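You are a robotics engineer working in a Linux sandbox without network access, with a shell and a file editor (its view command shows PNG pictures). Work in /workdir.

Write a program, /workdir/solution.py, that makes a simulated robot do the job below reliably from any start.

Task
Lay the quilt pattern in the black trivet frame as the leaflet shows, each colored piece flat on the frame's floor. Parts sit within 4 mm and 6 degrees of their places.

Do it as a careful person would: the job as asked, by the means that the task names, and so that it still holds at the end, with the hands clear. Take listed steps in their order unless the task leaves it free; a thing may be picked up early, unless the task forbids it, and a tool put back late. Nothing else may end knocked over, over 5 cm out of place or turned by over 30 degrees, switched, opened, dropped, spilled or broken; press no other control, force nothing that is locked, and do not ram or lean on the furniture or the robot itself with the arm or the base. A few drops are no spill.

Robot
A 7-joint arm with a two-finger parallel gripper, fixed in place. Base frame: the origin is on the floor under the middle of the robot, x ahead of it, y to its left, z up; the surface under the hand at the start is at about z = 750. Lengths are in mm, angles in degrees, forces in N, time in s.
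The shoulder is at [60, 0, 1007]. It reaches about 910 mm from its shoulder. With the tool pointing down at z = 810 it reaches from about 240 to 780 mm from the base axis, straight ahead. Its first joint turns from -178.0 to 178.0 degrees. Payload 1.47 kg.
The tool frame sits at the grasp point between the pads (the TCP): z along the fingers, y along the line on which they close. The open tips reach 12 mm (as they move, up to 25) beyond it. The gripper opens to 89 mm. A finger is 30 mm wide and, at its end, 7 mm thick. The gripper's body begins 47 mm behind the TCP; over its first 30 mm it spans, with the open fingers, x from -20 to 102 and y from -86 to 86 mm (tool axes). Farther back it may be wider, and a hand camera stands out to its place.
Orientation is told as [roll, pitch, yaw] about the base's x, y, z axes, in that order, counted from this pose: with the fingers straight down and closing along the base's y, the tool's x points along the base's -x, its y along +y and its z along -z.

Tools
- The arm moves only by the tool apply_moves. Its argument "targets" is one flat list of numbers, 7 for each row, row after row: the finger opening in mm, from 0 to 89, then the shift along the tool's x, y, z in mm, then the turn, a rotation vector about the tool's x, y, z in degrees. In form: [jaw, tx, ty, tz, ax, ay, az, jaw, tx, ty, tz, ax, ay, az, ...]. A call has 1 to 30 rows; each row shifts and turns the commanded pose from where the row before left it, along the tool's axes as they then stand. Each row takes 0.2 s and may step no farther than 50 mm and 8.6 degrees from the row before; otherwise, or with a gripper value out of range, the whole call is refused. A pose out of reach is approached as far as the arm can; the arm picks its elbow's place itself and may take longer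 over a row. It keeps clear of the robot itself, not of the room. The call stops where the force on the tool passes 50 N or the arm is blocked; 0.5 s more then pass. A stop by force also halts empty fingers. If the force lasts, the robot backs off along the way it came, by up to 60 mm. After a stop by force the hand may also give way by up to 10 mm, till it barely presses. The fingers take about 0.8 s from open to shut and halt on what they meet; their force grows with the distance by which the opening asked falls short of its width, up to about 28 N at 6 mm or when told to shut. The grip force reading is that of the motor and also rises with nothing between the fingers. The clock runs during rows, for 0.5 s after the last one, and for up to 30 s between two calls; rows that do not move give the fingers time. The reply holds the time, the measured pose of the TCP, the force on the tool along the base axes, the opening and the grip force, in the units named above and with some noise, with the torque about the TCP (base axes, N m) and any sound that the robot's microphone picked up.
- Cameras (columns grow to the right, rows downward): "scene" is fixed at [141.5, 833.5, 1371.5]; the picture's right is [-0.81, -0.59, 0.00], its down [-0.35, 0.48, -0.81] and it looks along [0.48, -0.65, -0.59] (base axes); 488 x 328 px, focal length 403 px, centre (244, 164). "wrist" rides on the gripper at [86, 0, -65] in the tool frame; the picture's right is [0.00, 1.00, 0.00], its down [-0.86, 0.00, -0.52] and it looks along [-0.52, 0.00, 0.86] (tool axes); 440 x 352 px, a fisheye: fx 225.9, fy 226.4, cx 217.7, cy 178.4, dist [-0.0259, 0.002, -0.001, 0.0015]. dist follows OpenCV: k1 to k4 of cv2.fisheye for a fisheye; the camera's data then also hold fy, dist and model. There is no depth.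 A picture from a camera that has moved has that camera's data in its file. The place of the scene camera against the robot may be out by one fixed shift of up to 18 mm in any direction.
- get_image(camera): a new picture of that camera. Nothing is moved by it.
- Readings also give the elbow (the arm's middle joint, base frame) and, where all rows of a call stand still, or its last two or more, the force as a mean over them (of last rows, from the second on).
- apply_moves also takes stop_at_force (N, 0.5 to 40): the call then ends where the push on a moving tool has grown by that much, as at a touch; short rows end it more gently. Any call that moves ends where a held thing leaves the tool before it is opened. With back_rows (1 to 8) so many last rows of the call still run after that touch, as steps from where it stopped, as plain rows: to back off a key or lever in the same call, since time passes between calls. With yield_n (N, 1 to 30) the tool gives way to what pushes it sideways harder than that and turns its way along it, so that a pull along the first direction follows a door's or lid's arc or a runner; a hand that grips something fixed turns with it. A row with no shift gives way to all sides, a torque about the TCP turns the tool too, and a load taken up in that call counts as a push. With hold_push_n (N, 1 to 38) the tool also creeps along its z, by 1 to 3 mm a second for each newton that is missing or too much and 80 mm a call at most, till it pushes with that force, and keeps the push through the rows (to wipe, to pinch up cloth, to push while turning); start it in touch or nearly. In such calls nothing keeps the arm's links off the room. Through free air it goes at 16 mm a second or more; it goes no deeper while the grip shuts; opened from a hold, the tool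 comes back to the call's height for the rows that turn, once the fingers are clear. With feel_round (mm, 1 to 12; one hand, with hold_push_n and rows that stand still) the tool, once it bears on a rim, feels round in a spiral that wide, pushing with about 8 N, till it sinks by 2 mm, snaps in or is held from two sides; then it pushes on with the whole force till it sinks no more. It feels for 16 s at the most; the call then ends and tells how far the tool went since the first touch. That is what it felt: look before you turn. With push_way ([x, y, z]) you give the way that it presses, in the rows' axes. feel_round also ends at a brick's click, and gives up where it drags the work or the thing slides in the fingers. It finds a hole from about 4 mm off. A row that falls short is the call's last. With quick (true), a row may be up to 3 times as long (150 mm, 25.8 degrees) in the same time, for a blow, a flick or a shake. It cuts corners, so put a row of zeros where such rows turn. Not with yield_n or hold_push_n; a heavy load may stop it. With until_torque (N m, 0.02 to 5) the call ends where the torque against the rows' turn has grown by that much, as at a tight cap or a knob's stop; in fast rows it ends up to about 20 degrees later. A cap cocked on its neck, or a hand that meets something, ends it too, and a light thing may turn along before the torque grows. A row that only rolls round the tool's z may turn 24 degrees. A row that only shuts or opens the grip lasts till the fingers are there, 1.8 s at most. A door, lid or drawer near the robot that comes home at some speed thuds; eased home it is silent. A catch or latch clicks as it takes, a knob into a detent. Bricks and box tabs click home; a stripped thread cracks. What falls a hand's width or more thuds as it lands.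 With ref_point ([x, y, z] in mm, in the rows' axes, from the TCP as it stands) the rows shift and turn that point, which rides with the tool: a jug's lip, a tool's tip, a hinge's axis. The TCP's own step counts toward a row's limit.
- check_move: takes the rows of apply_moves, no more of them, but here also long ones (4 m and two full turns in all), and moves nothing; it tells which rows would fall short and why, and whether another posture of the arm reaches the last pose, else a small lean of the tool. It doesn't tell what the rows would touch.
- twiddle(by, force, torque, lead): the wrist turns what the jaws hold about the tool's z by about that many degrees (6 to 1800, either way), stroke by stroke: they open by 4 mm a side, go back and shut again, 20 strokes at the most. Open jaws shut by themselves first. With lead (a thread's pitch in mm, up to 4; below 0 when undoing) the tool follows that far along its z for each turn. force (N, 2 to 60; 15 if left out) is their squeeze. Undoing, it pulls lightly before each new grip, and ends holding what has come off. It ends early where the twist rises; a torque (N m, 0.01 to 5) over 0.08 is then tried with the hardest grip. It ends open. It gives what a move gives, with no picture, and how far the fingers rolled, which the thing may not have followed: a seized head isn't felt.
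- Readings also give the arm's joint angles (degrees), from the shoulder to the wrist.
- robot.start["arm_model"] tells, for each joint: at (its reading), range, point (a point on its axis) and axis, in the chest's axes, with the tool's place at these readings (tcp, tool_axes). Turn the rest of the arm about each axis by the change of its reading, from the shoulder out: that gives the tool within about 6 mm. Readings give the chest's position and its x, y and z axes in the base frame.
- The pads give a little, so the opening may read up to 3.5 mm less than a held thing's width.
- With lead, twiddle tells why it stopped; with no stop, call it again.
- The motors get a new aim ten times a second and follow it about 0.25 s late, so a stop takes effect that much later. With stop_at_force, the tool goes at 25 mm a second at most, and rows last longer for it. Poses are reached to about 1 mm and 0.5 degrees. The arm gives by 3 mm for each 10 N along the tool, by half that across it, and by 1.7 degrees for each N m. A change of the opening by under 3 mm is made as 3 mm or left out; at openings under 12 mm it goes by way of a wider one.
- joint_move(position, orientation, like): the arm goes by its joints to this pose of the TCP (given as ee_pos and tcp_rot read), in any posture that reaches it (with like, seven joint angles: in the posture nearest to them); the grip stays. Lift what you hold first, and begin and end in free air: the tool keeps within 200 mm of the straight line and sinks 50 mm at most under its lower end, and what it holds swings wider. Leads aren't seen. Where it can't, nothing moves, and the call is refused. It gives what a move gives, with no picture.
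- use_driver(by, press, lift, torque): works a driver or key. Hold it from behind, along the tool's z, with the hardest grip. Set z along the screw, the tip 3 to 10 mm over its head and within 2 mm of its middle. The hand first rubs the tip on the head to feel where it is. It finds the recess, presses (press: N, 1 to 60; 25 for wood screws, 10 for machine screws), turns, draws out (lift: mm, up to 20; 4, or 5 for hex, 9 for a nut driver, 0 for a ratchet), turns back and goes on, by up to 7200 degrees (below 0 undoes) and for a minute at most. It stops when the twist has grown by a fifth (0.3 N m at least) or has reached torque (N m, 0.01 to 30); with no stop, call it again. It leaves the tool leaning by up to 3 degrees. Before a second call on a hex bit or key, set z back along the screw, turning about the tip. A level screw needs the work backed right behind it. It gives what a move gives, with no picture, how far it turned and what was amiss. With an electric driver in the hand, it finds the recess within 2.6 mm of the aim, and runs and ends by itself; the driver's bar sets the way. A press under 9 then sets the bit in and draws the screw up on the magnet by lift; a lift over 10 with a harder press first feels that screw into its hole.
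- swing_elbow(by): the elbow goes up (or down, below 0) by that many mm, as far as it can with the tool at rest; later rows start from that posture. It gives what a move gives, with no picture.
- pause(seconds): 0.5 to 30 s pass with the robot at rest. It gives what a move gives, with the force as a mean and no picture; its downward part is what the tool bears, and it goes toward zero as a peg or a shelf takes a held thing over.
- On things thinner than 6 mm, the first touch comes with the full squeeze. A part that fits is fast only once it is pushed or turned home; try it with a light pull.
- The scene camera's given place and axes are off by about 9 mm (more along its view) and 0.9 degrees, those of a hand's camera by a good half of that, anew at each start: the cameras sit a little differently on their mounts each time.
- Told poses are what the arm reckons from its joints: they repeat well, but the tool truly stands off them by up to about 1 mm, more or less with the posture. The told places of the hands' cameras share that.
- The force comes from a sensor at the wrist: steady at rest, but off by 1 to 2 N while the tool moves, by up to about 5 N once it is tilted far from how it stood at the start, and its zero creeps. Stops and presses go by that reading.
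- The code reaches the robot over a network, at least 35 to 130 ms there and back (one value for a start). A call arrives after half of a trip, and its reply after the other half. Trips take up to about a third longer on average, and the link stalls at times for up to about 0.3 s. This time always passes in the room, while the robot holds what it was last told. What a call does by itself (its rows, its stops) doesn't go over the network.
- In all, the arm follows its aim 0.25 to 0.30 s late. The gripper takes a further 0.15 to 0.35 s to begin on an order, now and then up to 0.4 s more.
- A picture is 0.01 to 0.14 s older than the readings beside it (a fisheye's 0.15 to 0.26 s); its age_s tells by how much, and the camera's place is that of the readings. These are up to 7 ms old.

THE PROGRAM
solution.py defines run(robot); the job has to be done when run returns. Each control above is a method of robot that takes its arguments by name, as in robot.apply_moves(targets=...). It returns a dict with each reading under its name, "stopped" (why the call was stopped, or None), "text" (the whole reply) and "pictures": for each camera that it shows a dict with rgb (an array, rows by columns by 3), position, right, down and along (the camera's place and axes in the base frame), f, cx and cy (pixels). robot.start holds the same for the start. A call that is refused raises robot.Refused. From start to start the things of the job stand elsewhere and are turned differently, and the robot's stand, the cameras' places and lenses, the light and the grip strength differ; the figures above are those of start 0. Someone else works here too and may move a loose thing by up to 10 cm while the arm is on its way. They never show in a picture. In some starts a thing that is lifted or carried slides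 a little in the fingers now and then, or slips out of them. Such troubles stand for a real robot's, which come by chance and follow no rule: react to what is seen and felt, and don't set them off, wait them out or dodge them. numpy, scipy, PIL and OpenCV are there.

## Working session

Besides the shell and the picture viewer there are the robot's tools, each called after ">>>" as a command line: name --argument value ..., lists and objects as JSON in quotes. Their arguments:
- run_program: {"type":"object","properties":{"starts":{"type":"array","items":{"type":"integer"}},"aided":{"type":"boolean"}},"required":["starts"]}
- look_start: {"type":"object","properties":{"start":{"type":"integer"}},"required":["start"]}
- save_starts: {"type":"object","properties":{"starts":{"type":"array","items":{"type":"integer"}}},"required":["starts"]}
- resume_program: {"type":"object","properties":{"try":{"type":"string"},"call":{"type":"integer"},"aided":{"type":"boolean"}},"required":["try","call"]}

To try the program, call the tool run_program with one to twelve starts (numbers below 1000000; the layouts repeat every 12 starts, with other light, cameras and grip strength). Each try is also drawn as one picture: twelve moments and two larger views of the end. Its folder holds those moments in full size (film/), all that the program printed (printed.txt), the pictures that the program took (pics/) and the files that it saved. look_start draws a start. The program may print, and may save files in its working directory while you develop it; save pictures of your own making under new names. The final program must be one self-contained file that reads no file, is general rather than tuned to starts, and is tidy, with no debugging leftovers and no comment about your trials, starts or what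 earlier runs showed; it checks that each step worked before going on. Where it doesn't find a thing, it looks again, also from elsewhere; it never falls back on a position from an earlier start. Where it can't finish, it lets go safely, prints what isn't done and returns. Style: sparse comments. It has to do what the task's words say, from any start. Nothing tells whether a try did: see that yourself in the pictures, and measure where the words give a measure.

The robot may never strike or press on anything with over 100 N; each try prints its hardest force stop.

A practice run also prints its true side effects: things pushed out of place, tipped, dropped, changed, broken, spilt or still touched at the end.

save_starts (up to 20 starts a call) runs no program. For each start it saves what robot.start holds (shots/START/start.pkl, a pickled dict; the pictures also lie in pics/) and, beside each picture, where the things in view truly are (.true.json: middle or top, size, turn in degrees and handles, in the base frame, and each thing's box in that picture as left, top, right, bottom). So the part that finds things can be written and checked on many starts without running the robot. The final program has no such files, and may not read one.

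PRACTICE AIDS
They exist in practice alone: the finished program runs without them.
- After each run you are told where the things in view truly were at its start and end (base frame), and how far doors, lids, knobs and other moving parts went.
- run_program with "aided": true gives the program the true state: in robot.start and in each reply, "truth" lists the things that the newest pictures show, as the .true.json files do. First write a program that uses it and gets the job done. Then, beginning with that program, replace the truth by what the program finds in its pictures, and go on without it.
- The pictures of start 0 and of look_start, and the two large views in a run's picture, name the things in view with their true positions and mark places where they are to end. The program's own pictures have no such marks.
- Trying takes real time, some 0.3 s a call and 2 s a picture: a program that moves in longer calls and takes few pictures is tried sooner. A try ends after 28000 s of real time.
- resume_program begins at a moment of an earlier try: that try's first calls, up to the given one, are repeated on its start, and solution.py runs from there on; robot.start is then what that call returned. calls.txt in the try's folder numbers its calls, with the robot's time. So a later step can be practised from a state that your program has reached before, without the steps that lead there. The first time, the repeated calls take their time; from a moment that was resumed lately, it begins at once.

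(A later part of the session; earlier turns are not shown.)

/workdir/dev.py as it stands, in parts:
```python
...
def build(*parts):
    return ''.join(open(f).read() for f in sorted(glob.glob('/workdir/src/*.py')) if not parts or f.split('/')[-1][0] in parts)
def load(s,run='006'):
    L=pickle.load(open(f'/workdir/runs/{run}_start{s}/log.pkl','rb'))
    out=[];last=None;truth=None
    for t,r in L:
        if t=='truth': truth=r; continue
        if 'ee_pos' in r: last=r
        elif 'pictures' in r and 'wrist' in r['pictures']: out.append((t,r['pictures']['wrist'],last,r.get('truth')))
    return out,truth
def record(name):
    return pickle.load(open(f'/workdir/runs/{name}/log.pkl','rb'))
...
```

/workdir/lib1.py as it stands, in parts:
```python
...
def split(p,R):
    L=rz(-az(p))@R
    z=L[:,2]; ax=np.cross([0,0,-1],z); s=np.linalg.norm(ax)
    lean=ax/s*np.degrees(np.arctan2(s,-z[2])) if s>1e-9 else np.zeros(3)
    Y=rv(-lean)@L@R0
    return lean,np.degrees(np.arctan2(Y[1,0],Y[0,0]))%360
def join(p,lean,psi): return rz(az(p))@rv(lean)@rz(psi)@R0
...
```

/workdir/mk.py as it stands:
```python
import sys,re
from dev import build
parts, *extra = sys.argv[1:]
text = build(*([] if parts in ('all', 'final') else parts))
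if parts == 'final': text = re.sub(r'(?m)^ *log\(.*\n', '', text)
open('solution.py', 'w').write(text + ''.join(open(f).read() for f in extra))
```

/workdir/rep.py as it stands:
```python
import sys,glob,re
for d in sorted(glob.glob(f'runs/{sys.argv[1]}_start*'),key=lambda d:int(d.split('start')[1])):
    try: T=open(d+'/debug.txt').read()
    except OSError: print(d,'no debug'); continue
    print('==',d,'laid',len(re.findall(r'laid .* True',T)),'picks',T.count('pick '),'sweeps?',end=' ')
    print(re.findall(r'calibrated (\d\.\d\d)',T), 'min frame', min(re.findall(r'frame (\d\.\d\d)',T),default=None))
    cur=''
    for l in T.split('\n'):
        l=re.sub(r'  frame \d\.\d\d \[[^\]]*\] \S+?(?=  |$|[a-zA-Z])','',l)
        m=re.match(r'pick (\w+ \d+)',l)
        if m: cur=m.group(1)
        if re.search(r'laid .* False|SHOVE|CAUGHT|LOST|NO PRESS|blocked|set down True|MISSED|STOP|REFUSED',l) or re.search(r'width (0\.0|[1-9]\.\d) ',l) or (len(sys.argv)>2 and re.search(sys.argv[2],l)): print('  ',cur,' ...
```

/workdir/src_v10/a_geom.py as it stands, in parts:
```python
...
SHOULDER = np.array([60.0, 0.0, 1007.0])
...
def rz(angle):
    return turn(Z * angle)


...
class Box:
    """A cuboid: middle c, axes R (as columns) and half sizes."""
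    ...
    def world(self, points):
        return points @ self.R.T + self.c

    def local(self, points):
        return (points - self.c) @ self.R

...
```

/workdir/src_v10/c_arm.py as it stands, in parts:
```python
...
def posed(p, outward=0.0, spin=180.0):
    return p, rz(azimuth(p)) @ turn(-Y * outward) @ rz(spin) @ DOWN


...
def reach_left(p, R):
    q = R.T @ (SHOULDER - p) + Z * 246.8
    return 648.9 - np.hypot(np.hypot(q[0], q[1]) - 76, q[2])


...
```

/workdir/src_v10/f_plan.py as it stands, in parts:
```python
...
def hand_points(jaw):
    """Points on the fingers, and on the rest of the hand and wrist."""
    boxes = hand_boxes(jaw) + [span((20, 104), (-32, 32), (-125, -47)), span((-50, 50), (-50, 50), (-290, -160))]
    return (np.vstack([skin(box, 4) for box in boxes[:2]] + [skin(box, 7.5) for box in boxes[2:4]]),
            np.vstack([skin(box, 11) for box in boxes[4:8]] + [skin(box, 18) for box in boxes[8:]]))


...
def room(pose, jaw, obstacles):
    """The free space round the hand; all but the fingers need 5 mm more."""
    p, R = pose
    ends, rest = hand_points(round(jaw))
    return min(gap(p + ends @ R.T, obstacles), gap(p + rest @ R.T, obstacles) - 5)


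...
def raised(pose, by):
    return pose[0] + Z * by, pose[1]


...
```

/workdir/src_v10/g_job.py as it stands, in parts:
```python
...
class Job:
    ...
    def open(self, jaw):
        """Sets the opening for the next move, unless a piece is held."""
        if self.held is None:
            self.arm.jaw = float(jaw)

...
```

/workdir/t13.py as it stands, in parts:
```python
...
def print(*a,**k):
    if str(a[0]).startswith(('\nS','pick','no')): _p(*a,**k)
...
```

>>> run_program --starts '[111]'

```text
start 111: the program ran to its end; ended at 963 s after 766 calls; force stops 0; side effects: none; picture: runs/034_start111/film.png
truly, at the start (base frame, mm): trivet frame middle [552.0, 106.0, 756.0], turned -92.0 degrees; square inlay block middle [572.0, -155.0, 764.0], turned 176.0 degrees; short inlay log middle [478.0, 283.0, 764.0], turned 67.0 degrees; long inlay log middle [579.0, -48.0, 764.0], turned 130.0 degrees; short inlay log middle [728.0, 516.0, 761.0], turned 23.0 degrees; long inlay log middle [512.0, 474.0, 764.0], turned 108.0 degrees; short inlay log middle [514.0, -262.0, 764.0], turned 27.0 degrees; long inlay log middle [601.0, 311.0, 764.0], turned -90.0 degrees; short inlay log middle [650.0, 319.0, 764.0], turned -90.0 degrees; long inlay log middle [690.0, -175.0, 764.0], turned -16.0 degrees; short inlay log middle [599.0, 462.0, 764.0], turned -1.0 degrees; long inlay log middle [554.0, 541.0, 761.0], turned -92.0 degrees; short inlay log middle [699.0, 335.0, 764.0], turned -90.0 degrees; long inlay log middle [637.0, -67.0, 764.0], turned -84.0 degrees; short inlay log middle [562.0, 271.0, 764.0], turned 86.0 degrees; long inlay log middle [682.0, -296.0, 761.0], turned 170.0 degrees
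truly, at the end (base frame, mm): trivet frame middle [552.0, 106.0, 756.0], turned -92.0 degrees; square inlay block middle [572.0, -155.0, 764.0], turned 176.0 degrees; short inlay log middle [478.0, 283.0, 764.0], turned 67.0 degrees; long inlay log middle [579.0, -48.0, 764.0], turned 130.0 degrees; short inlay log middle [799.0, 550.0, 756.0], turned 15.0 degrees; long inlay log middle [573.0, 104.0, 762.0], turned 88.0 degrees; short inlay log middle [550.0, 69.0, 762.0], turned -2.0 degrees; long inlay log middle [515.0, 100.0, 762.0], turned -92.0 degrees; short inlay log middle [547.0, 143.0, 762.0], turned 178.0 degrees; long inlay log middle [589.0, 104.0, 762.0], turned 88.0 degrees; short inlay log middle [549.0, 53.0, 762.0], turned -2.0 degrees; long inlay log middle [499.0, 100.0, 762.0], turned -92.0 degrees; short inlay log middle [547.0, 159.0, 762.0], turned 178.0 degrees; long inlay log middle [604.0, 103.0, 762.0], turned 88.0 degrees; short inlay log middle [549.0, 37.0, 762.0], turned -2.0 degrees; long inlay log middle [483.0, 101.0, 762.0], turned -92.0 degrees
Not laid: teal 40 mm piece, yellow 40 mm piece, yellow 24 mm piece, red 24 mm piece
```

```bash
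cd /workdir && cp final_v10.py solution.py; python3 rep.py 034; grep -n "teal 40" runs/034_start111/debug.txt | cut -c1-220 | head -12; awk '/laid teal 56/{f=1} f' runs/034_start111/debug.txt | cut -c1-240 | head -14
```

```text
== runs/034_start111 laid 13 picks 15 sweeps? ['0.91'] min frame 0.73
   purple 152 | set down True [368. 223. 778.] [-0.5  1.4 -1. ] [0.2, 0.0, 0.9] [-8.3, 22.7, 23.0, 132.6, 42.0, 57.7, -57.4]
   teal 56 | SHOVE teal 40 mm piece
   teal 56 | SHOVE teal 40 mm piece
   teal 56 | NO PRESS
   teal 56 | SHOVE teal 40 mm piece
   teal 56 | NO PRESS
   teal 56 | SHOVE teal 40 mm piece
   teal 56 | NO PRESS
   teal 56 | SHOVE teal 40 mm piece
   teal 56 | NO PRESS
   teal 56 | SHOVE teal 40 mm piece
   teal 56 | NO PRESS
   teal 56 | SHOVE teal 40 mm piece
   teal 56 | NO PRESS
   teal 56 | SHOVE teal 40 mm piece
   teal 56 | NO PRESS
   teal 56 | SHOVE teal 40 mm piece
   teal 56 | NO PRESS
   teal 56 | SHOVE teal 40 mm piece
   teal 56 | NO PRESS
   teal 56 | SHOVE teal 40 mm piece
   teal 56 | NO PRESS
   teal 56 | SHOVE teal 40 mm piece
   teal 56 | NO PRESS
   teal 56 | SHOVE teal 40 mm piece
   teal 56 | NO PRESS
   teal 56 | SHOVE teal 40 mm piece
   teal 56 | NO PRESS
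15:   see teal 40 mm piece 1.78 (array([727.7, 515.8, 760.7]), 24, 19) [1.78]
144:   see teal 40 mm piece 1.84 (array([727.9, 515.4, 760.3]), 23, 17) [1.84, 1.84]
145:SHOVE teal 40 mm piece
146:   see teal 40 mm piece 1.84 (array([799.6, 550.4, 756.4]), 15, 0) [1.84, -0.79]
147:   see teal 40 mm piece 1.88 (array([799.7, 550.5, 756.4]), 15, 0) [1.88, 1.88]
148:SHOVE teal 40 mm piece
150:   see teal 40 mm piece 1.86 (array([799.6, 550.3, 756.4]), 15, 0) [1.86, 1.85]
151:SHOVE teal 40 mm piece
153:   see teal 40 mm piece 1.85 (array([799.7, 550.5, 756.4]), 15, 0) [1.85, 1.85]
154:SHOVE teal 40 mm piece
156:   see teal 40 mm piece 1.90 (array([799.5, 550.2, 756.4]), 15, 0) [1.9, 1.87]
157:SHOVE teal 40 mm piece
  frame 0.77 [-0.4 -0.4] 0.21  laid teal 56 mm piece True score 1.53 along -0.0 across -0.3 twist 0.3 open -0.1 top 0.4 t 892.0
   see teal 40 mm piece 1.84 (array([727.9, 515.4, 760.3]), 23, 17) [1.84, 1.84]
SHOVE teal 40 mm piece
   see teal 40 mm piece 1.84 (array([799.6, 550.4, 756.4]), 15, 0) [1.84, -0.79]
   see teal 40 mm piece 1.88 (array([799.7, 550.5, 756.4]), 15, 0) [1.88, 1.88]
SHOVE teal 40 mm piece
  NO PRESS
   see teal 40 mm piece 1.86 (array([799.6, 550.3, 756.4]), 15, 0) [1.86, 1.85]
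SHOVE teal 40 mm piece
  NO PRESS
   see teal 40 mm piece 1.85 (array([799.7, 550.5, 756.4]), 15, 0) [1.85, 1.85]
SHOVE teal 40 mm piece
  NO PRESS
   see teal 40 mm piece 1.90 (array([799.5, 550.2, 756.4]), 15, 0) [1.9, 1.87]
```

```bash
cd /workdir && cat > t31.py <<'E'
from dev import *
import re
L=record('034_start111')
t0=[i for i,(n,kw,r) in enumerate(L) if r.get('clock',0)>=892][0]
for i in range(t0,t0+24):
    n,kw,r=L[i]
    if 'ee_pos' in r: print(i,r['clock'],len(kw.get('targets',[]))//7,kw.get('stop_at_force'),r['ee_pos'],r['tcp_rot'],r['gripper_width'],r['contact_force'],r['stopped'],re.findall(r'(?i)[^.\n]*(?:sound|thud|heard|short)[^.\n]*',r['text'])[:1])
    else: print(i,n)
E
python3 t31.py | cut -c1-230; cat replay.py
```

```text
698 892.0 4 None [540.7, 76.1, 830.1] [-0.1, 0.1, -92.1] 30.0 [1.2, 0.6, -0.7] None []
699 get_image
700 896.0 14 None [713.1, 451.6, 834.9] [-0.3, 27.8, -142.3] 30.0 [1.3, 0.6, -0.6] None []
701 get_image
702 897.7 4 None [661.2, 518.4, 834.9] [-0.1, 27.8, -142.2] 30.0 [0.8, 0.6, -1.1] None []
703 get_image
704 900.0 4 None [709.4, 502.2, 818.7] [0.0, 37.7, -142.1] 0.0 [0.7, 1.7, -0.4] None []
705 902.0 7 None [723.7, 513.3, 802.4] [0.0, 37.6, -142.1] 0.0 [0.9, 1.1, -0.7] None []
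706 902.9 1 None [725.8, 513.8, 802.5] [-0.1, 38.1, -142.2] 0.0 [1.1, 1.2, -0.6] None []
707 905.2 8 3 [725.7, 513.7, 790.9] [0.0, 38.1, -142.2] 0.0 [1.3, 1.3, -0.5] None []
708 906.3 2 None [725.7, 513.7, 796.4] [0.0, 38.1, -142.2] 0.0 [1.0, 1.2, -0.5] None []
709 907.7 2 None [714.9, 505.8, 821.9] [0.0, 38.2, -142.2] 0.0 [1.0, 1.3, -0.4] None []
710 909.2 4 None [713.0, 452.3, 834.7] [-0.2, 27.7, -142.3] 30.0 [1.0, 1.1, -0.7] None []
711 get_image
712 910.9 4 None [661.7, 518.0, 834.9] [-0.2, 27.7, -142.3] 30.0 [1.1, 1.1, -0.5] None []
713 get_image
714 912.6 3 None [688.2, 516.1, 843.9] [-0.2, 27.7, -143.2] 30.0 [1.2, 1.3, -0.7] None []
715 get_image
716 914.3 4 None [733.3, 454.8, 843.9] [-0.2, 27.7, -143.2] 30.0 [0.8, 1.2, -0.8] None []
717 get_image
718 916.4 3 None [736.1, 451.9, 834.6] [-0.2, 27.7, -143.2] 30.0 [1.0, 0.9, -1.0] None []
719 get_image
720 918.0 4 None [685.8, 519.0, 834.8] [-0.2, 27.7, -143.2] 30.0 [1.0, 1.2, -0.4] None []
721 get_image
from dev import *
import sys
class Done(Exception): pass
class Fake:
    class Refused(Exception): pass
    def __init__(s,L): s.L=L;s.k=0;s.start=L[0][2];s.last=s.start
    def __getattr__(s,name):
        def call(**kw):
            if s.k+1>=len(s.L): raise Done
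            if name=='get_image':
                while s.L[s.k+1][0]!='get_image':
                    s.k+=1
                    if s.k+1>=len(s.L): raise Done
                s.k+=1;return s.L[s.k][2]
            if s.L[s.k+1][0]!='get_image': s.k+=1;s.last=s.L[s.k][2]
            return s.last
        return call
if __name__=='__main__':
    exec(build()); log=print
    try: run(Fake(record(sys.argv[1])))
    except Done: print('end of log')
```

```bash
cd /workdir && cat > t32.py <<'E'
import json,glob,re,sys,numpy as np
d=sys.argv[1]
C=[l.split() for l in open(d+'/calls.txt')]
J=sorted(glob.glob(d+'/pics/*_wrist.json'),key=lambda f:int(re.findall(r'(\d+)_wrist',f)[0]))[1:]
I=[i for i,c in enumerate(C) if c[3]=='get_image']
print(len(J),len(I))
out=[]
for k,(i,f) in enumerate(zip(I,J)):
    j=json.load(open(f)); p=np.round(j['position']).astype(int)
    n=(I[k+1] if k+1<len(I) else len(C))-i-1
    if n>2:
        dt=np.diff([float(c[1]) for c in C[i:i+n+1]])
        out.append(f"{C[i][0]} {p[0]},{p[1]} n{n}: "+' '.join('%d'%round(x*10) for x in dt[:12]))
print('\n'.join(out))
E
python3 t32.py runs/033_start111
```

```text
156 156
49 466,479 n16: 11 17 9 9 13 14 11 13 37 13 27 8
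70 428,290 n10: 11 17 9 9 8 14 14 11 13 28
83 624,189 n26: 16 19 10 9 9 13 11 11 9 19 13 19
118 514,-219 n9: 11 17 9 9 13 11 10 11 38
130 633,171 n28: 16 9 9 9 13 9 9 9 11 9 15 12
167 751,-339 n10: 11 17 9 9 8 13 15 11 13 46
180 487,170 n23: 16 13 12 8 17 14 9 13 12 21 15 23
212 569,356 n10: 12 17 9 8 9 13 17 12 11 38
225 635,33 n26: 16 9 13 9 10 11 11 17 9 19 13 19
260 646,-153 n10: 12 17 9 9 9 12 11 11 12 62
273 608,190 n30: 16 9 9 9 13 9 9 9 11 9 10 17
312 697,404 n10: 12 16 9 9 9 11 14 11 13 40
325 614,157 n27: 16 9 13 9 9 8 11 13 17 9 15 16
361 561,615 n17: 12 17 9 8 9 14 10 11 13 37 15 24
383 441,331 n7: 11 17 13 13 10 14 37
393 502,185 n29: 16 9 13 9 9 10 11 9 9 11 19 9
431 711,392 n10: 11 17 9 9 9 13 11 11 13 27
444 636,50 n26: 17 13 9 9 9 11 9 11 20 10 15 13
479 772,-199 n8: 11 17 9 13 11 11 11 41
490 591,190 n31: 17 13 11 9 9 9 9 14 20 9 15 12
530 650,406 n10: 11 17 9 9 9 13 11 11 11 39
543 632,140 n30: 17 12 9 9 9 11 9 13 19 9 15 15
582 601,398 n8: 11 17 9 13 15 11 11 24
593 519,185 n29: 17 9 13 9 11 9 9 13 19 9 15 13
631 590,-223 n7: 11 17 13 15 11 13 27
641 638,65 n32: 17 9 13 8 9 9 11 9 9 9 13 19
682 485,557 n10: 11 17 9 9 8 13 11 11 13 29
695 575,193 n35: 17 9 9 13 9 9 9 11 9 9 9 13
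737 699,547 n10: 23 21 19 11 10 8 25 11 11 15
752 708,544 n17: 13 17 9 13 18 10 15 34 13 28 9 14
774 441,332 n16: 12 17 10 9 13 15 10 14 31 13 25 9
795 418,297 n10: 11 17 9 9 9 13 15 11 13 23
808 631,122 n27: 17 9 16 9 9 9 11 8 9 13 20 9
844 636,-113 n8: 11 17 9 12 15 11 11 52
855 535,185 n21: 13 20 9 15 22 29 9 16 15 8 11 19
885 513,363 n10: 11 17 9 9 9 15 15 11 11 31
898 639,82 n15: 13 10 23 9 15 15 17 9 20 8 9 13
922 568,-241 n10: 11 17 9 9 8 15 15 11 11 39
935 640,103 n15: 14 8 9 9 21 10 19 13 18 20 9 9
953 523,164 n135: 21 19 21 9 9 10 11 44 19 9 20 9
```

```bash
cd /workdir && cat > t33.py <<'E'
from dev import *
exec(build()); log=print
box=Box([799.6,550.4,756.4],rz(15),[20,8,6.35])
best=[]
for jaw in (0,30,50,62,75):
  pts=hand_points(jaw)[0]
  for inset in (4,2.5):
    top=box.world(np.sign(box.local(SHOULDER))*(box.half-inset)); top[2]=762.7
    b=(-99,)
    for spin in range(20,341,5):
      for out in range(30,75,2):
        R=posed(top,out,spin)[1]; tips=pts@R.T
        pose=(top-tips[tips[:,2]<tips[:,2].min()+.5].mean(0),R)
        if reach_left(*pose)>b[0] and room(raised(pose,4),jaw,[])>1: b=(round(reach_left(*pose),1),spin,out,round(room(raised(pose,4),jaw,[]),1))
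    print(jaw,inset,b)
E
python3 t33.py
```

```text
0 4 (np.float64(-10.9), 180, 62, 16.7)
0 2.5 (np.float64(-9.0), 180, 62, 16.7)
30 4 (np.float64(-10.6), 180, 62, 16.7)
30 2.5 (np.float64(-8.7), 180, 62, 16.7)
50 4 (np.float64(-12.4), 180, 62, 16.7)
50 2.5 (np.float64(-10.6), 180, 62, 16.7)
62 4 (np.float64(-14.9), 180, 62, 16.7)
62 2.5 (np.float64(-13.0), 180, 62, 16.7)
75 4 (np.float64(-18.2), 180, 62, 16.7)
75 2.5 (np.float64(-16.3), 180, 62, 16.7)
```

```bash
cd /workdir && cat > solution.py <<'E'
def run(robot):
    print(robot.start["stopped"], robot.start["text"][:500])
E
```

```text
(no output)
```

>>> resume_program --try "033_start111" --call 757

```text
start 111: the program ran to its end; ended at 965 s after 0 calls; force stops 1, the hardest at 50 N; side effects: trivet log3 is still touched; picture: runs/035_start111/film.png
truly, at the start (base frame, mm): trivet frame middle [552.0, 106.0, 756.0], turned -92.0 degrees; square inlay block middle [572.0, -155.0, 764.0], turned 176.0 degrees; short inlay log middle [478.0, 283.0, 764.0], turned 67.0 degrees; long inlay log middle [579.0, -48.0, 764.0], turned 130.0 degrees; short inlay log middle [728.0, 516.0, 761.0], turned 23.0 degrees; long inlay log middle [512.0, 474.0, 764.0], turned 108.0 degrees; short inlay log middle [514.0, -262.0, 764.0], turned 27.0 degrees; long inlay log middle [601.0, 311.0, 764.0], turned -90.0 degrees; short inlay log middle [650.0, 319.0, 764.0], turned -90.0 degrees; long inlay log middle [690.0, -175.0, 764.0], turned -16.0 degrees; short inlay log middle [599.0, 462.0, 764.0], turned -1.0 degrees; long inlay log middle [554.0, 541.0, 761.0], turned -92.0 degrees; short inlay log middle [699.0, 335.0, 764.0], turned -90.0 degrees; long inlay log middle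 [637.0, -67.0, 764.0], turned -84.0 degrees; short inlay log middle [562.0, 271.0, 764.0], turned 86.0 degrees; long inlay log middle [682.0, -296.0, 761.0], turned 170.0 degrees
truly, at the end (base frame, mm): trivet frame middle [552.0, 106.0, 756.0], turned -92.0 degrees; short inlay log middle [478.0, 283.0, 764.0], turned 67.0 degrees; short inlay log middle [717.0, 519.0, 759.0], turned 23.0 degrees; long inlay log middle [515.0, 100.0, 762.0], turned -92.0 degrees; short inlay log middle [547.0, 143.0, 762.0], turned 178.0 degrees; long inlay log middle [499.0, 101.0, 762.0], turned -92.0 degrees; short inlay log middle [547.0, 159.0, 762.0], turned 178.0 degrees; long inlay log middle [604.0, 103.0, 762.0], turned 88.0 degrees; long inlay log middle [483.0, 100.0, 762.0], turned -92.0 degrees; short inlay log middle [547.0, 174.0, 762.0], turned -2.0 degrees; long inlay log middle [620.0, 103.0, 762.0], turned 88.0 degrees; first log board middle [601.0, 379.0, 754.0], turned -90.0 degrees; trivet leaflet middle [857.0, 129.0, 883.0], turned -91.0 degrees
None clock: 964.6
ee_pos: [714.7, 522.8, 786.0]
tcp_rot: [12.8, 39.1, -148.6]
contact_force: [1.4, 1.3, -0.4]
mean force: [1.48, 1.57, -0.42]
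moment: [-0.12, 0.04, -0.05]
gripper_width: 13.3
grip_force: 16.8
joint angles: [48.3, 75.9, -17.1, 43.1, -14.5, 28.7, 33.0]
elbow: [269.1, 211.0, 1030.0]
joints allow a turn about the tool's z of: [160.0, -220.0]
chest position: [-0.1, 0.0, 1007.0]
chest axes: [[1.0, 0.0, 0.0], [0.0, 1.0, 0.0], [0.0, 0.0, 1.0]]
stops so far: 1, the hardest at 50 N
```

```bash
cd /workdir && cp final_v10.py solution.py
```

```text
(no output)
```

```bash
cd /workdir && cat > solution.py <<'E'
def run(robot):
    print(robot.start["stopped"], [robot.start.get(k) for k in ("ee_pos", "contact_force", "gripper_width", "grip_force")], robot.start["text"][-60:])
E
```

```text
(no output)
```

>>> resume_program --try "033_start111" --call 740

```text
start 111: the program ran to its end; ended at 944 s after 0 calls; force stops 0; side effects: trivet log3 is still touched; picture: runs/036_start111/film.png
truly, at the start (base frame, mm): trivet frame middle [552.0, 106.0, 756.0], turned -92.0 degrees; square inlay block middle [572.0, -155.0, 764.0], turned 176.0 degrees; short inlay log middle [478.0, 283.0, 764.0], turned 67.0 degrees; long inlay log middle [579.0, -48.0, 764.0], turned 130.0 degrees; short inlay log middle [728.0, 516.0, 761.0], turned 23.0 degrees; long inlay log middle [512.0, 474.0, 764.0], turned 108.0 degrees; short inlay log middle [514.0, -262.0, 764.0], turned 27.0 degrees; long inlay log middle [601.0, 311.0, 764.0], turned -90.0 degrees; short inlay log middle [650.0, 319.0, 764.0], turned -90.0 degrees; long inlay log middle [690.0, -175.0, 764.0], turned -16.0 degrees; short inlay log middle [599.0, 462.0, 764.0], turned -1.0 degrees; long inlay log middle [554.0, 541.0, 761.0], turned -92.0 degrees; short inlay log middle [699.0, 335.0, 764.0],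 turned -90.0 degrees; long inlay log middle [637.0, -67.0, 764.0], turned -84.0 degrees; short inlay log middle [562.0, 271.0, 764.0], turned 86.0 degrees; long inlay log middle [682.0, -296.0, 761.0], turned 170.0 degrees
truly, at the end (base frame, mm): trivet frame middle [552.0, 106.0, 756.0], turned -92.0 degrees; square inlay block middle [572.0, -155.0, 764.0], turned 176.0 degrees; short inlay log middle [478.0, 283.0, 764.0], turned 67.0 degrees; long inlay log middle [579.0, -48.0, 764.0], turned 130.0 degrees; short inlay log middle [728.0, 516.0, 761.0], turned 23.0 degrees; long inlay log middle [573.0, 104.0, 762.0], turned 88.0 degrees; short inlay log middle [549.0, 69.0, 762.0], turned -2.0 degrees; long inlay log middle [515.0, 100.0, 762.0], turned -92.0 degrees; short inlay log middle [547.0, 143.0, 762.0], turned 178.0 degrees; long inlay log middle [589.0, 103.0, 762.0], turned 88.0 degrees; short inlay log middle [549.0, 53.0, 762.0], turned -2.0 degrees; long inlay log middle [499.0, 101.0, 762.0], turned -92.0 degrees; short inlay log middle [547.0, 159.0, 762.0], turned 178.0 degrees; long inlay log middle [604.0, 103.0, 762.0], turned 88.0 degrees; short inlay log middle [549.0, 37.0, 762.0], turned -2.0 degrees; long inlay log middle [483.0, 100.0, 762.0], turned -92.0 degrees
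stopped in row 7: the force on the tool changed by as much as was asked; the commanded pose now lies on the row's line, as far along as the tool got [[726.3, 513.9, 798.3], [1.3, 2.0, 0.0], 0.0, 22.7] ose now lies on the row's line, as far along as the tool got
```

```bash
cd /workdir && cp solution.py probe.py && cp final_v10.py solution.py
```

```text
(no output)
```

```bash
cd /workdir && cp probe.py solution.py
```

```text
(no output)
```

>>> resume_program --try "033_start111" --call 756

```text
start 111: the program ran to its end; ended at 963 s after 0 calls; force stops 1, the hardest at 50 N; side effects: trivet log3 is still touched; picture: runs/037_start111/film.png
truly, at the start (base frame, mm): trivet frame middle [552.0, 106.0, 756.0], turned -92.0 degrees; square inlay block middle [572.0, -155.0, 764.0], turned 176.0 degrees; short inlay log middle [478.0, 283.0, 764.0], turned 67.0 degrees; long inlay log middle [579.0, -48.0, 764.0], turned 130.0 degrees; short inlay log middle [728.0, 516.0, 761.0], turned 23.0 degrees; long inlay log middle [512.0, 474.0, 764.0], turned 108.0 degrees; short inlay log middle [514.0, -262.0, 764.0], turned 27.0 degrees; long inlay log middle [601.0, 311.0, 764.0], turned -90.0 degrees; short inlay log middle [650.0, 319.0, 764.0], turned -90.0 degrees; long inlay log middle [690.0, -175.0, 764.0], turned -16.0 degrees; short inlay log middle [599.0, 462.0, 764.0], turned -1.0 degrees; long inlay log middle [554.0, 541.0, 761.0], turned -92.0 degrees; short inlay log middle [699.0, 335.0, 764.0], turned -90.0 degrees; long inlay log middle [637.0, -67.0, 764.0], turned -84.0 degrees; short inlay log middle [562.0, 271.0, 764.0], turned 86.0 degrees; long inlay log middle [682.0, -296.0, 761.0], turned 170.0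 degrees
truly, at the end (base frame, mm): trivet frame middle [552.0, 106.0, 756.0], turned -92.0 degrees; short inlay log middle [478.0, 283.0, 764.0], turned 67.0 degrees; short inlay log middle [717.0, 519.0, 758.0], turned 24.0 degrees; long inlay log middle [515.0, 100.0, 762.0], turned -92.0 degrees; short inlay log middle [547.0, 143.0, 762.0], turned 178.0 degrees; long inlay log middle [499.0, 101.0, 762.0], turned -92.0 degrees; short inlay log middle [547.0, 159.0, 762.0], turned 178.0 degrees; long inlay log middle [604.0, 103.0, 762.0], turned 88.0 degrees; long inlay log middle [483.0, 100.0, 762.0], turned -92.0 degrees; short inlay log middle [547.0, 174.0, 762.0], turned -2.0 degrees; long inlay log middle [620.0, 103.0, 762.0], turned 88.0 degrees; first log board middle [601.0, 380.0, 754.0], turned -90.0 degrees; trivet leaflet middle [857.0, 129.0, 883.0], turned -91.0 degrees
None [[714.9, 522.6, 785.7], [1.5, 1.2, -0.5], 14.0, 0.5]  0.0], [0.0, 0.0, 1.0]]
stops so far: 1, the hardest at 50 N
```

```bash
cd /workdir && cp final_v10.py solution.py
```

```text
(no output)
```

```bash
cd /workdir && cp probe.py solution.py; sed -n 737,757p runs/033_start111/calls.txt | awk '{printf "%s:%s:%s ", $1,$2,substr($4,1,1)}'
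```

```text
737:937.6:g 738:939.9:a 739:942.0:a 740:943.9:a 741:945.0:a 742:946.0:a 743:946.8:a 744:949.3:a 745:950.4:a 746:951.5:a 747:953.0:a 748:953.1:g 749:954.6:a 750:954.7:g 751:957.5:a 752:957.6:g 753:958.9:a 754:960.6:a 755:961.5:a 756:962.8:a 757:964.6:a 
```

>>> resume_program --try "033_start111" --call 744

```text
start 111: the program ran to its end; ended at 949 s after 0 calls; force stops 1, the hardest at 50 N; side effects: none; picture: runs/038_start111/film.png
truly, at the start (base frame, mm): trivet frame middle [552.0, 106.0, 756.0], turned -92.0 degrees; square inlay block middle [572.0, -155.0, 764.0], turned 176.0 degrees; short inlay log middle [478.0, 283.0, 764.0], turned 67.0 degrees; long inlay log middle [579.0, -48.0, 764.0], turned 130.0 degrees; short inlay log middle [728.0, 516.0, 761.0], turned 23.0 degrees; long inlay log middle [512.0, 474.0, 764.0], turned 108.0 degrees; short inlay log middle [514.0, -262.0, 764.0], turned 27.0 degrees; long inlay log middle [601.0, 311.0, 764.0], turned -90.0 degrees; short inlay log middle [650.0, 319.0, 764.0], turned -90.0 degrees; long inlay log middle [690.0, -175.0, 764.0], turned -16.0 degrees; short inlay log middle [599.0, 462.0, 764.0], turned -1.0 degrees; long inlay log middle [554.0, 541.0, 761.0], turned -92.0 degrees; short inlay log middle [699.0, 335.0, 764.0], turned -90.0 degrees; long inlay log middle [637.0, -67.0, 764.0], turned -84.0 degrees; short inlay log middle [562.0, 271.0, 764.0], turned 86.0 degrees; long inlay log middle [682.0, -296.0, 761.0], turned 170.0 degrees
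truly, at the end (base frame, mm): trivet frame middle [552.0, 106.0, 756.0], turned -92.0 degrees; short inlay log middle [478.0, 283.0, 764.0], turned 67.0 degrees; long inlay log middle [579.0, -48.0, 764.0], turned 130.0 degrees; short inlay log middle [717.0, 519.0, 758.0], turned 23.0 degrees; long inlay log middle [573.0, 104.0, 762.0], turned 88.0 degrees; short inlay log middle [549.0, 69.0, 762.0], turned -2.0 degrees; long inlay log middle [515.0, 100.0, 762.0], turned -92.0 degrees; short inlay log middle [547.0, 143.0, 762.0], turned 178.0 degrees; long inlay log middle [589.0, 103.0, 762.0], turned 88.0 degrees; short inlay log middle [549.0, 53.0, 762.0], turned -2.0 degrees; long inlay log middle [499.0, 101.0, 762.0], turned -92.0 degrees; short inlay log middle [547.0, 159.0, 762.0], turned 178.0 degrees; long inlay log middle [604.0, 103.0, 762.0], turned 88.0 degrees; short inlay log middle [549.0, 37.0, 762.0], turned -2.0 degrees; long inlay log middle [483.0, 100.0, 762.0], turned -92.0 degrees; short inlay log middle [547.0, 174.0, 762.0], turned -2.0 degrees
stopped in row 10: the force on the tool passed its limit at 50 N (the readings are from after the stop); the commanded pose is now the measured one [[707.0, 526.3, 795.4], [1.1, 2.1, 0.0], 9.8, 0.9]  after the stop); the commanded pose is now the measured one
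```

```bash
cd /workdir && cp final_v10.py solution.py
```

```text
(no output)
```

```bash
cd /workdir && cat > solution.py <<'E'
import numpy as np
from scipy.spatial.transform import Rotation
def run(robot):
    r = robot.start
    R = Rotation.from_euler("xyz", r["tcp_rot"], degrees=True).as_matrix() @ np.diag([-1.0, 1, -1])
    print(r["ee_pos"], r["contact_force"], r["gripper_width"], r["grip_force"])
    d = R.T @ np.array([np.cos(np.radians(143)), np.sin(np.radians(143)), 0]) * 3
    for k in range(14):
        r = robot.apply_moves(targets=[0, *d.tolist(), 0, 0, 0], stop_at_force=14)
        print(k, r["ee_pos"], r["contact_force"], r["gripper_width"], r["grip_force"], (r["stopped"] or "")[:70])
        if r["stopped"]:
            break
E
```

```text
(no output)
```

>>> resume_program --try "033_start111" --call 743

```text
start 111: the program ran to its end; ended at 960 s after 14 calls; force stops 0; side effects: none; picture: runs/039_start111/film.png
truly, at the start (base frame, mm): trivet frame middle [552.0, 106.0, 756.0], turned -92.0 degrees; square inlay block middle [572.0, -155.0, 764.0], turned 176.0 degrees; short inlay log middle [478.0, 283.0, 764.0], turned 67.0 degrees; long inlay log middle [579.0, -48.0, 764.0], turned 130.0 degrees; short inlay log middle [728.0, 516.0, 761.0], turned 23.0 degrees; long inlay log middle [512.0, 474.0, 764.0], turned 108.0 degrees; short inlay log middle [514.0, -262.0, 764.0], turned 27.0 degrees; long inlay log middle [601.0, 311.0, 764.0], turned -90.0 degrees; short inlay log middle [650.0, 319.0, 764.0], turned -90.0 degrees; long inlay log middle [690.0, -175.0, 764.0], turned -16.0 degrees; short inlay log middle [599.0, 462.0, 764.0], turned -1.0 degrees; long inlay log middle [554.0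, 541.0, 761.0], turned -92.0 degrees; short inlay log middle [699.0, 335.0, 764.0], turned -90.0 degrees; long inlay log middle [637.0, -67.0, 764.0], turned -84.0 degrees; short inlay log middle [562.0, 271.0, 764.0], turned 86.0 degrees; long inlay log middle [682.0, -296.0, 761.0], turned 170.0 degrees
truly, at the end (base frame, mm): trivet frame middle [552.0, 106.0, 756.0], turned -92.0 degrees; short inlay log middle [478.0, 283.0, 764.0], turned 67.0 degrees; short inlay log middle [714.0, 522.0, 758.0], turned 23.0 degrees; long inlay log middle [573.0, 104.0, 762.0], turned 88.0 degrees; short inlay log middle [549.0, 69.0, 762.0], turned -2.0 degrees; long inlay log middle [515.0, 100.0, 762.0], turned -92.0 degrees; short inlay log middle [547.0, 143.0, 762.0], turned 178.0 degrees; long inlay log middle [589.0, 103.0, 762.0], turned 88.0 degrees; short inlay log middle [549.0, 53.0, 762.0], turned -2.0 degrees; long inlay log middle [499.0, 101.0, 762.0], turned -92.0 degrees; short inlay log middle [547.0, 159.0, 762.0], turned 178.0 degrees; long inlay log middle [604.0, 103.0, 762.0], turned 88.0 degrees; short inlay log middle [549.0, 37.0, 762.0], turned -2.0 degrees; long inlay log middle [483.0, 100.0, 762.0], turned -92.0 degrees; short inlay log middle [547.0, 174.0, 762.0], turned -2.0 degrees; long inlay log middle [620.0, 103.0, 762.0], turned 88.0 degrees
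[726.1, 513.4, 798.2] [0.5, 0.6, 3.1] 0.0 22.7
0 [724.3, 514.3, 798.0] [2.8, 0.7, 2.4] 0.0 22.9 
1 [721.7, 517.1, 798.4] [2.4, 1.9, 2.2] 0.0 22.7 
2 [718.8, 519.7, 798.4] [1.8, 2.8, 2.2] 0.0 22.7 
3 [717.0, 521.1, 797.8] [2.5, 1.3, 2.4] 0.0 22.8 
4 [714.5, 522.9, 797.9] [2.0, 1.9, 2.7] 0.0 22.8 
5 [711.4, 524.4, 797.7] [1.7, 2.1, 2.2] 0.0 22.6 
6 [708.7, 526.5, 796.9] [1.4, 2.1, 1.2] 0.0 22.8 
7 [707.0, 527.7, 796.3] [0.8, 1.4, -0.6] 0.0 22.9 
8 [704.9, 529.9, 796.6] [0.8, 1.1, -0.9] 0.0 23.1 
9 [701.8, 531.7, 796.4] [0.5, 1.3, -1.0] 0.0 23.0 
10 [699.0, 532.9, 796.5] [1.2, 1.4, -1.1] 0.0 22.5 
11 [697.2, 535.4, 796.7] [0.9, 1.2, -0.1] 0.0 22.9 
12 [694.5, 537.0, 796.8] [0.4, 1.5, -0.7] 0.0 23.3 
13 [692.9, 538.9, 796.7] [1.1, 1.1, -0.6] 0.0 23.4
```

```bash
cd /workdir && cp solution.py probe2.py; cp final_v10.py solution.py
```

```text
(no output)
```

```bash
cd /workdir && cat > solution.py <<'E'
import numpy as np
from scipy.spatial.transform import Rotation
def run(robot):
    r = robot.start
    R = Rotation.from_euler("xyz", r["tcp_rot"], degrees=True).as_matrix() @ np.diag([-1.0, 1, -1])
    d = R.T @ np.array([np.cos(np.radians(143.5)), np.sin(np.radians(143.5)), 0]) * 3
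    r = robot.apply_moves(targets=[0, *d.tolist(), 0, 0, 0] * 15, stop_at_force=14)
    print(r["ee_pos"], r["contact_force"], r["gripper_width"], r["grip_force"], (r["stopped"] or "")[:70])
E
```

```text
(no output)
```

>>> resume_program --try "033_start111" --call 743

```text
start 111: the program ran to its end; ended at 951 s after 1 calls; force stops 0; side effects: none; picture: runs/040_start111/film.png
truly, at the start (base frame, mm): trivet frame middle [552.0, 106.0, 756.0], turned -92.0 degrees; square inlay block middle [572.0, -155.0, 764.0], turned 176.0 degrees; short inlay log middle [478.0, 283.0, 764.0], turned 67.0 degrees; long inlay log middle [579.0, -48.0, 764.0], turned 130.0 degrees; short inlay log middle [728.0, 516.0, 761.0], turned 23.0 degrees; long inlay log middle [512.0, 474.0, 764.0], turned 108.0 degrees; short inlay log middle [514.0, -262.0, 764.0], turned 27.0 degrees; long inlay log middle [601.0, 311.0, 764.0], turned -90.0 degrees; short inlay log middle [650.0, 319.0, 764.0], turned -90.0 degrees; long inlay log middle [690.0, -175.0, 764.0], turned -16.0 degrees; short inlay log middle [599.0, 462.0, 764.0], turned -1.0 degrees; long inlay log middle [554.0, 541.0, 761.0], turned -92.0 degrees; short inlay log middle [699.0, 335.0, 764.0], turned -90.0 degrees; long inlay log middle [637.0, -67.0, 764.0], turned -84.0 degrees; short inlay log middle [562.0, 271.0, 764.0], turned 86.0 degrees; long inlay log middle [682.0, -296.0, 761.0], turned 170.0 degrees
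truly, at the end (base frame, mm): trivet frame middle [552.0, 106.0, 756.0], turned -92.0 degrees; short inlay log middle [478.0, 283.0, 764.0], turned 67.0 degrees; short inlay log middle [715.0, 524.0, 758.0], turned 23.0 degrees; long inlay log middle [573.0, 104.0, 762.0], turned 88.0 degrees; short inlay log middle [549.0, 69.0, 762.0], turned -2.0 degrees; long inlay log middle [515.0, 100.0, 762.0], turned -92.0 degrees; short inlay log middle [547.0, 143.0, 762.0], turned 178.0 degrees; long inlay log middle [589.0, 103.0, 762.0], turned 88.0 degrees; short inlay log middle [549.0, 53.0, 762.0], turned -2.0 degrees; long inlay log middle [499.0, 101.0, 762.0], turned -92.0 degrees; short inlay log middle [547.0, 159.0, 762.0], turned 178.0 degrees; long inlay log middle [604.0, 103.0, 762.0], turned 88.0 degrees; short inlay log middle [549.0, 37.0, 762.0], turned -2.0 degrees; long inlay log middle [483.0, 100.0, 762.0], turned -92.0 degrees; short inlay log middle [547.0, 174.0, 762.0], turned -2.0 degrees; long inlay log middle [620.0, 103.0, 762.0], turned 88.0 degrees
[689.8, 540.5, 796.6] [1.0, 1.5, -0.5] 0.0 22.9
```

```bash
cd /workdir && cp solution.py probe3.py; cp final_v10.py solution.py; grep -h -A3 "^SHOVE\|[0-9]SHOVE" runs/0{23,24,26,32}_*/debug.txt | grep "press" | cut -c1-150
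```

```text
  press [-0.3  0.  -4. ] [ 0.  -0.3  0.2] way [-40.9  18.8   0. ] -> [-0.1 -0.3 -4. ] [-0.1 -0.1 -0.2]
  press [0.4 0.8 1.7] [0.  0.1 3.9] way [-36.1  26.9   0. ] -> [-1.   0.2 -1. ] [0.4 0.7 0.3]
  press [-0.4  0.6 -0.1] [-0.3  0.5  3.7] way [-36.7  26.1   0. ] -> [ 0.6  0.6 -1.5] [0.5 0.5 0.5]
  press [0.8 0.6 0.4] [ 0.9 -0.6  2.7] way [7.2 9.6 0. ] -> [ 0.7 -1.4  0.3] [-0.2 -2.7  3.5]
  press [-0.  -0.2  0.3] [-0.7 -0.7  3.5] way [-38.9  22.6   0. ] -> [-0.2 -1.2 -1.2] [0.2 0.4 0. ]
  press [ 0.4  0.1 -3.8] [ 0.1  0.  -0.1] way [-40.7  19.1   0. ] -> [ 0.4  0.3 -3.9] [ 0.  -0.1  0. ]
  press [ 0.7 -0.4  2.3] [-0.8 -1.   5. ] way [-35.9  27.1   0. ] -> [-0.4 -0.8  0.1] [-0.4  0.1  0.6]
  press [0.3 0.6 0.5] [-0.6  0.1  3.4] way [-38.9  22.6   0. ] -> [ 0.3 -0.7 -0.6] [0.3 0.5 0. ]
  press [-0.1  0.5 -0.2] [-0.9 -0.6  4.5] way [-31.8 -31.9   0. ] -> [-0.1  1.4 -0. ] [0.2 1.5 3.6]
  press [ 0.3  0.1 -0.7] [-0.9 -1.1  4.5] way [-32.2 -31.5   0. ] -> [ 1.6  0.3 -0.7] [1.2 0.8 3.9]
  press [-0.3  0.4 -0.8] [-1.  -0.7  4.6] way [-32.5 -31.1   0. ] -> [ 1.1  1.3 -0.8] [1.2 1.4 3.3]
  press [0.3 0.4 1.2] [-1.2 -0.7  4.1] way [-38.9  22.5   0. ] -> [-0.1 -0.5  0.7] [-0.4 -0.1  0.8]
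  press [0.3 0.2 0.6] [-0.5 -0.7  3.4] way [-40.8  19.    0. ] -> [ 0.  -0.3 -1.1] [0.2 0.1 0. ]
```

```bash
cd /workdir && python3 mk.py final && cmp solution.py final_v10.py && echo same && python3 lint.py
```

```text
same
1588 lines; 0 over 120
triple blanks [] log 0
```

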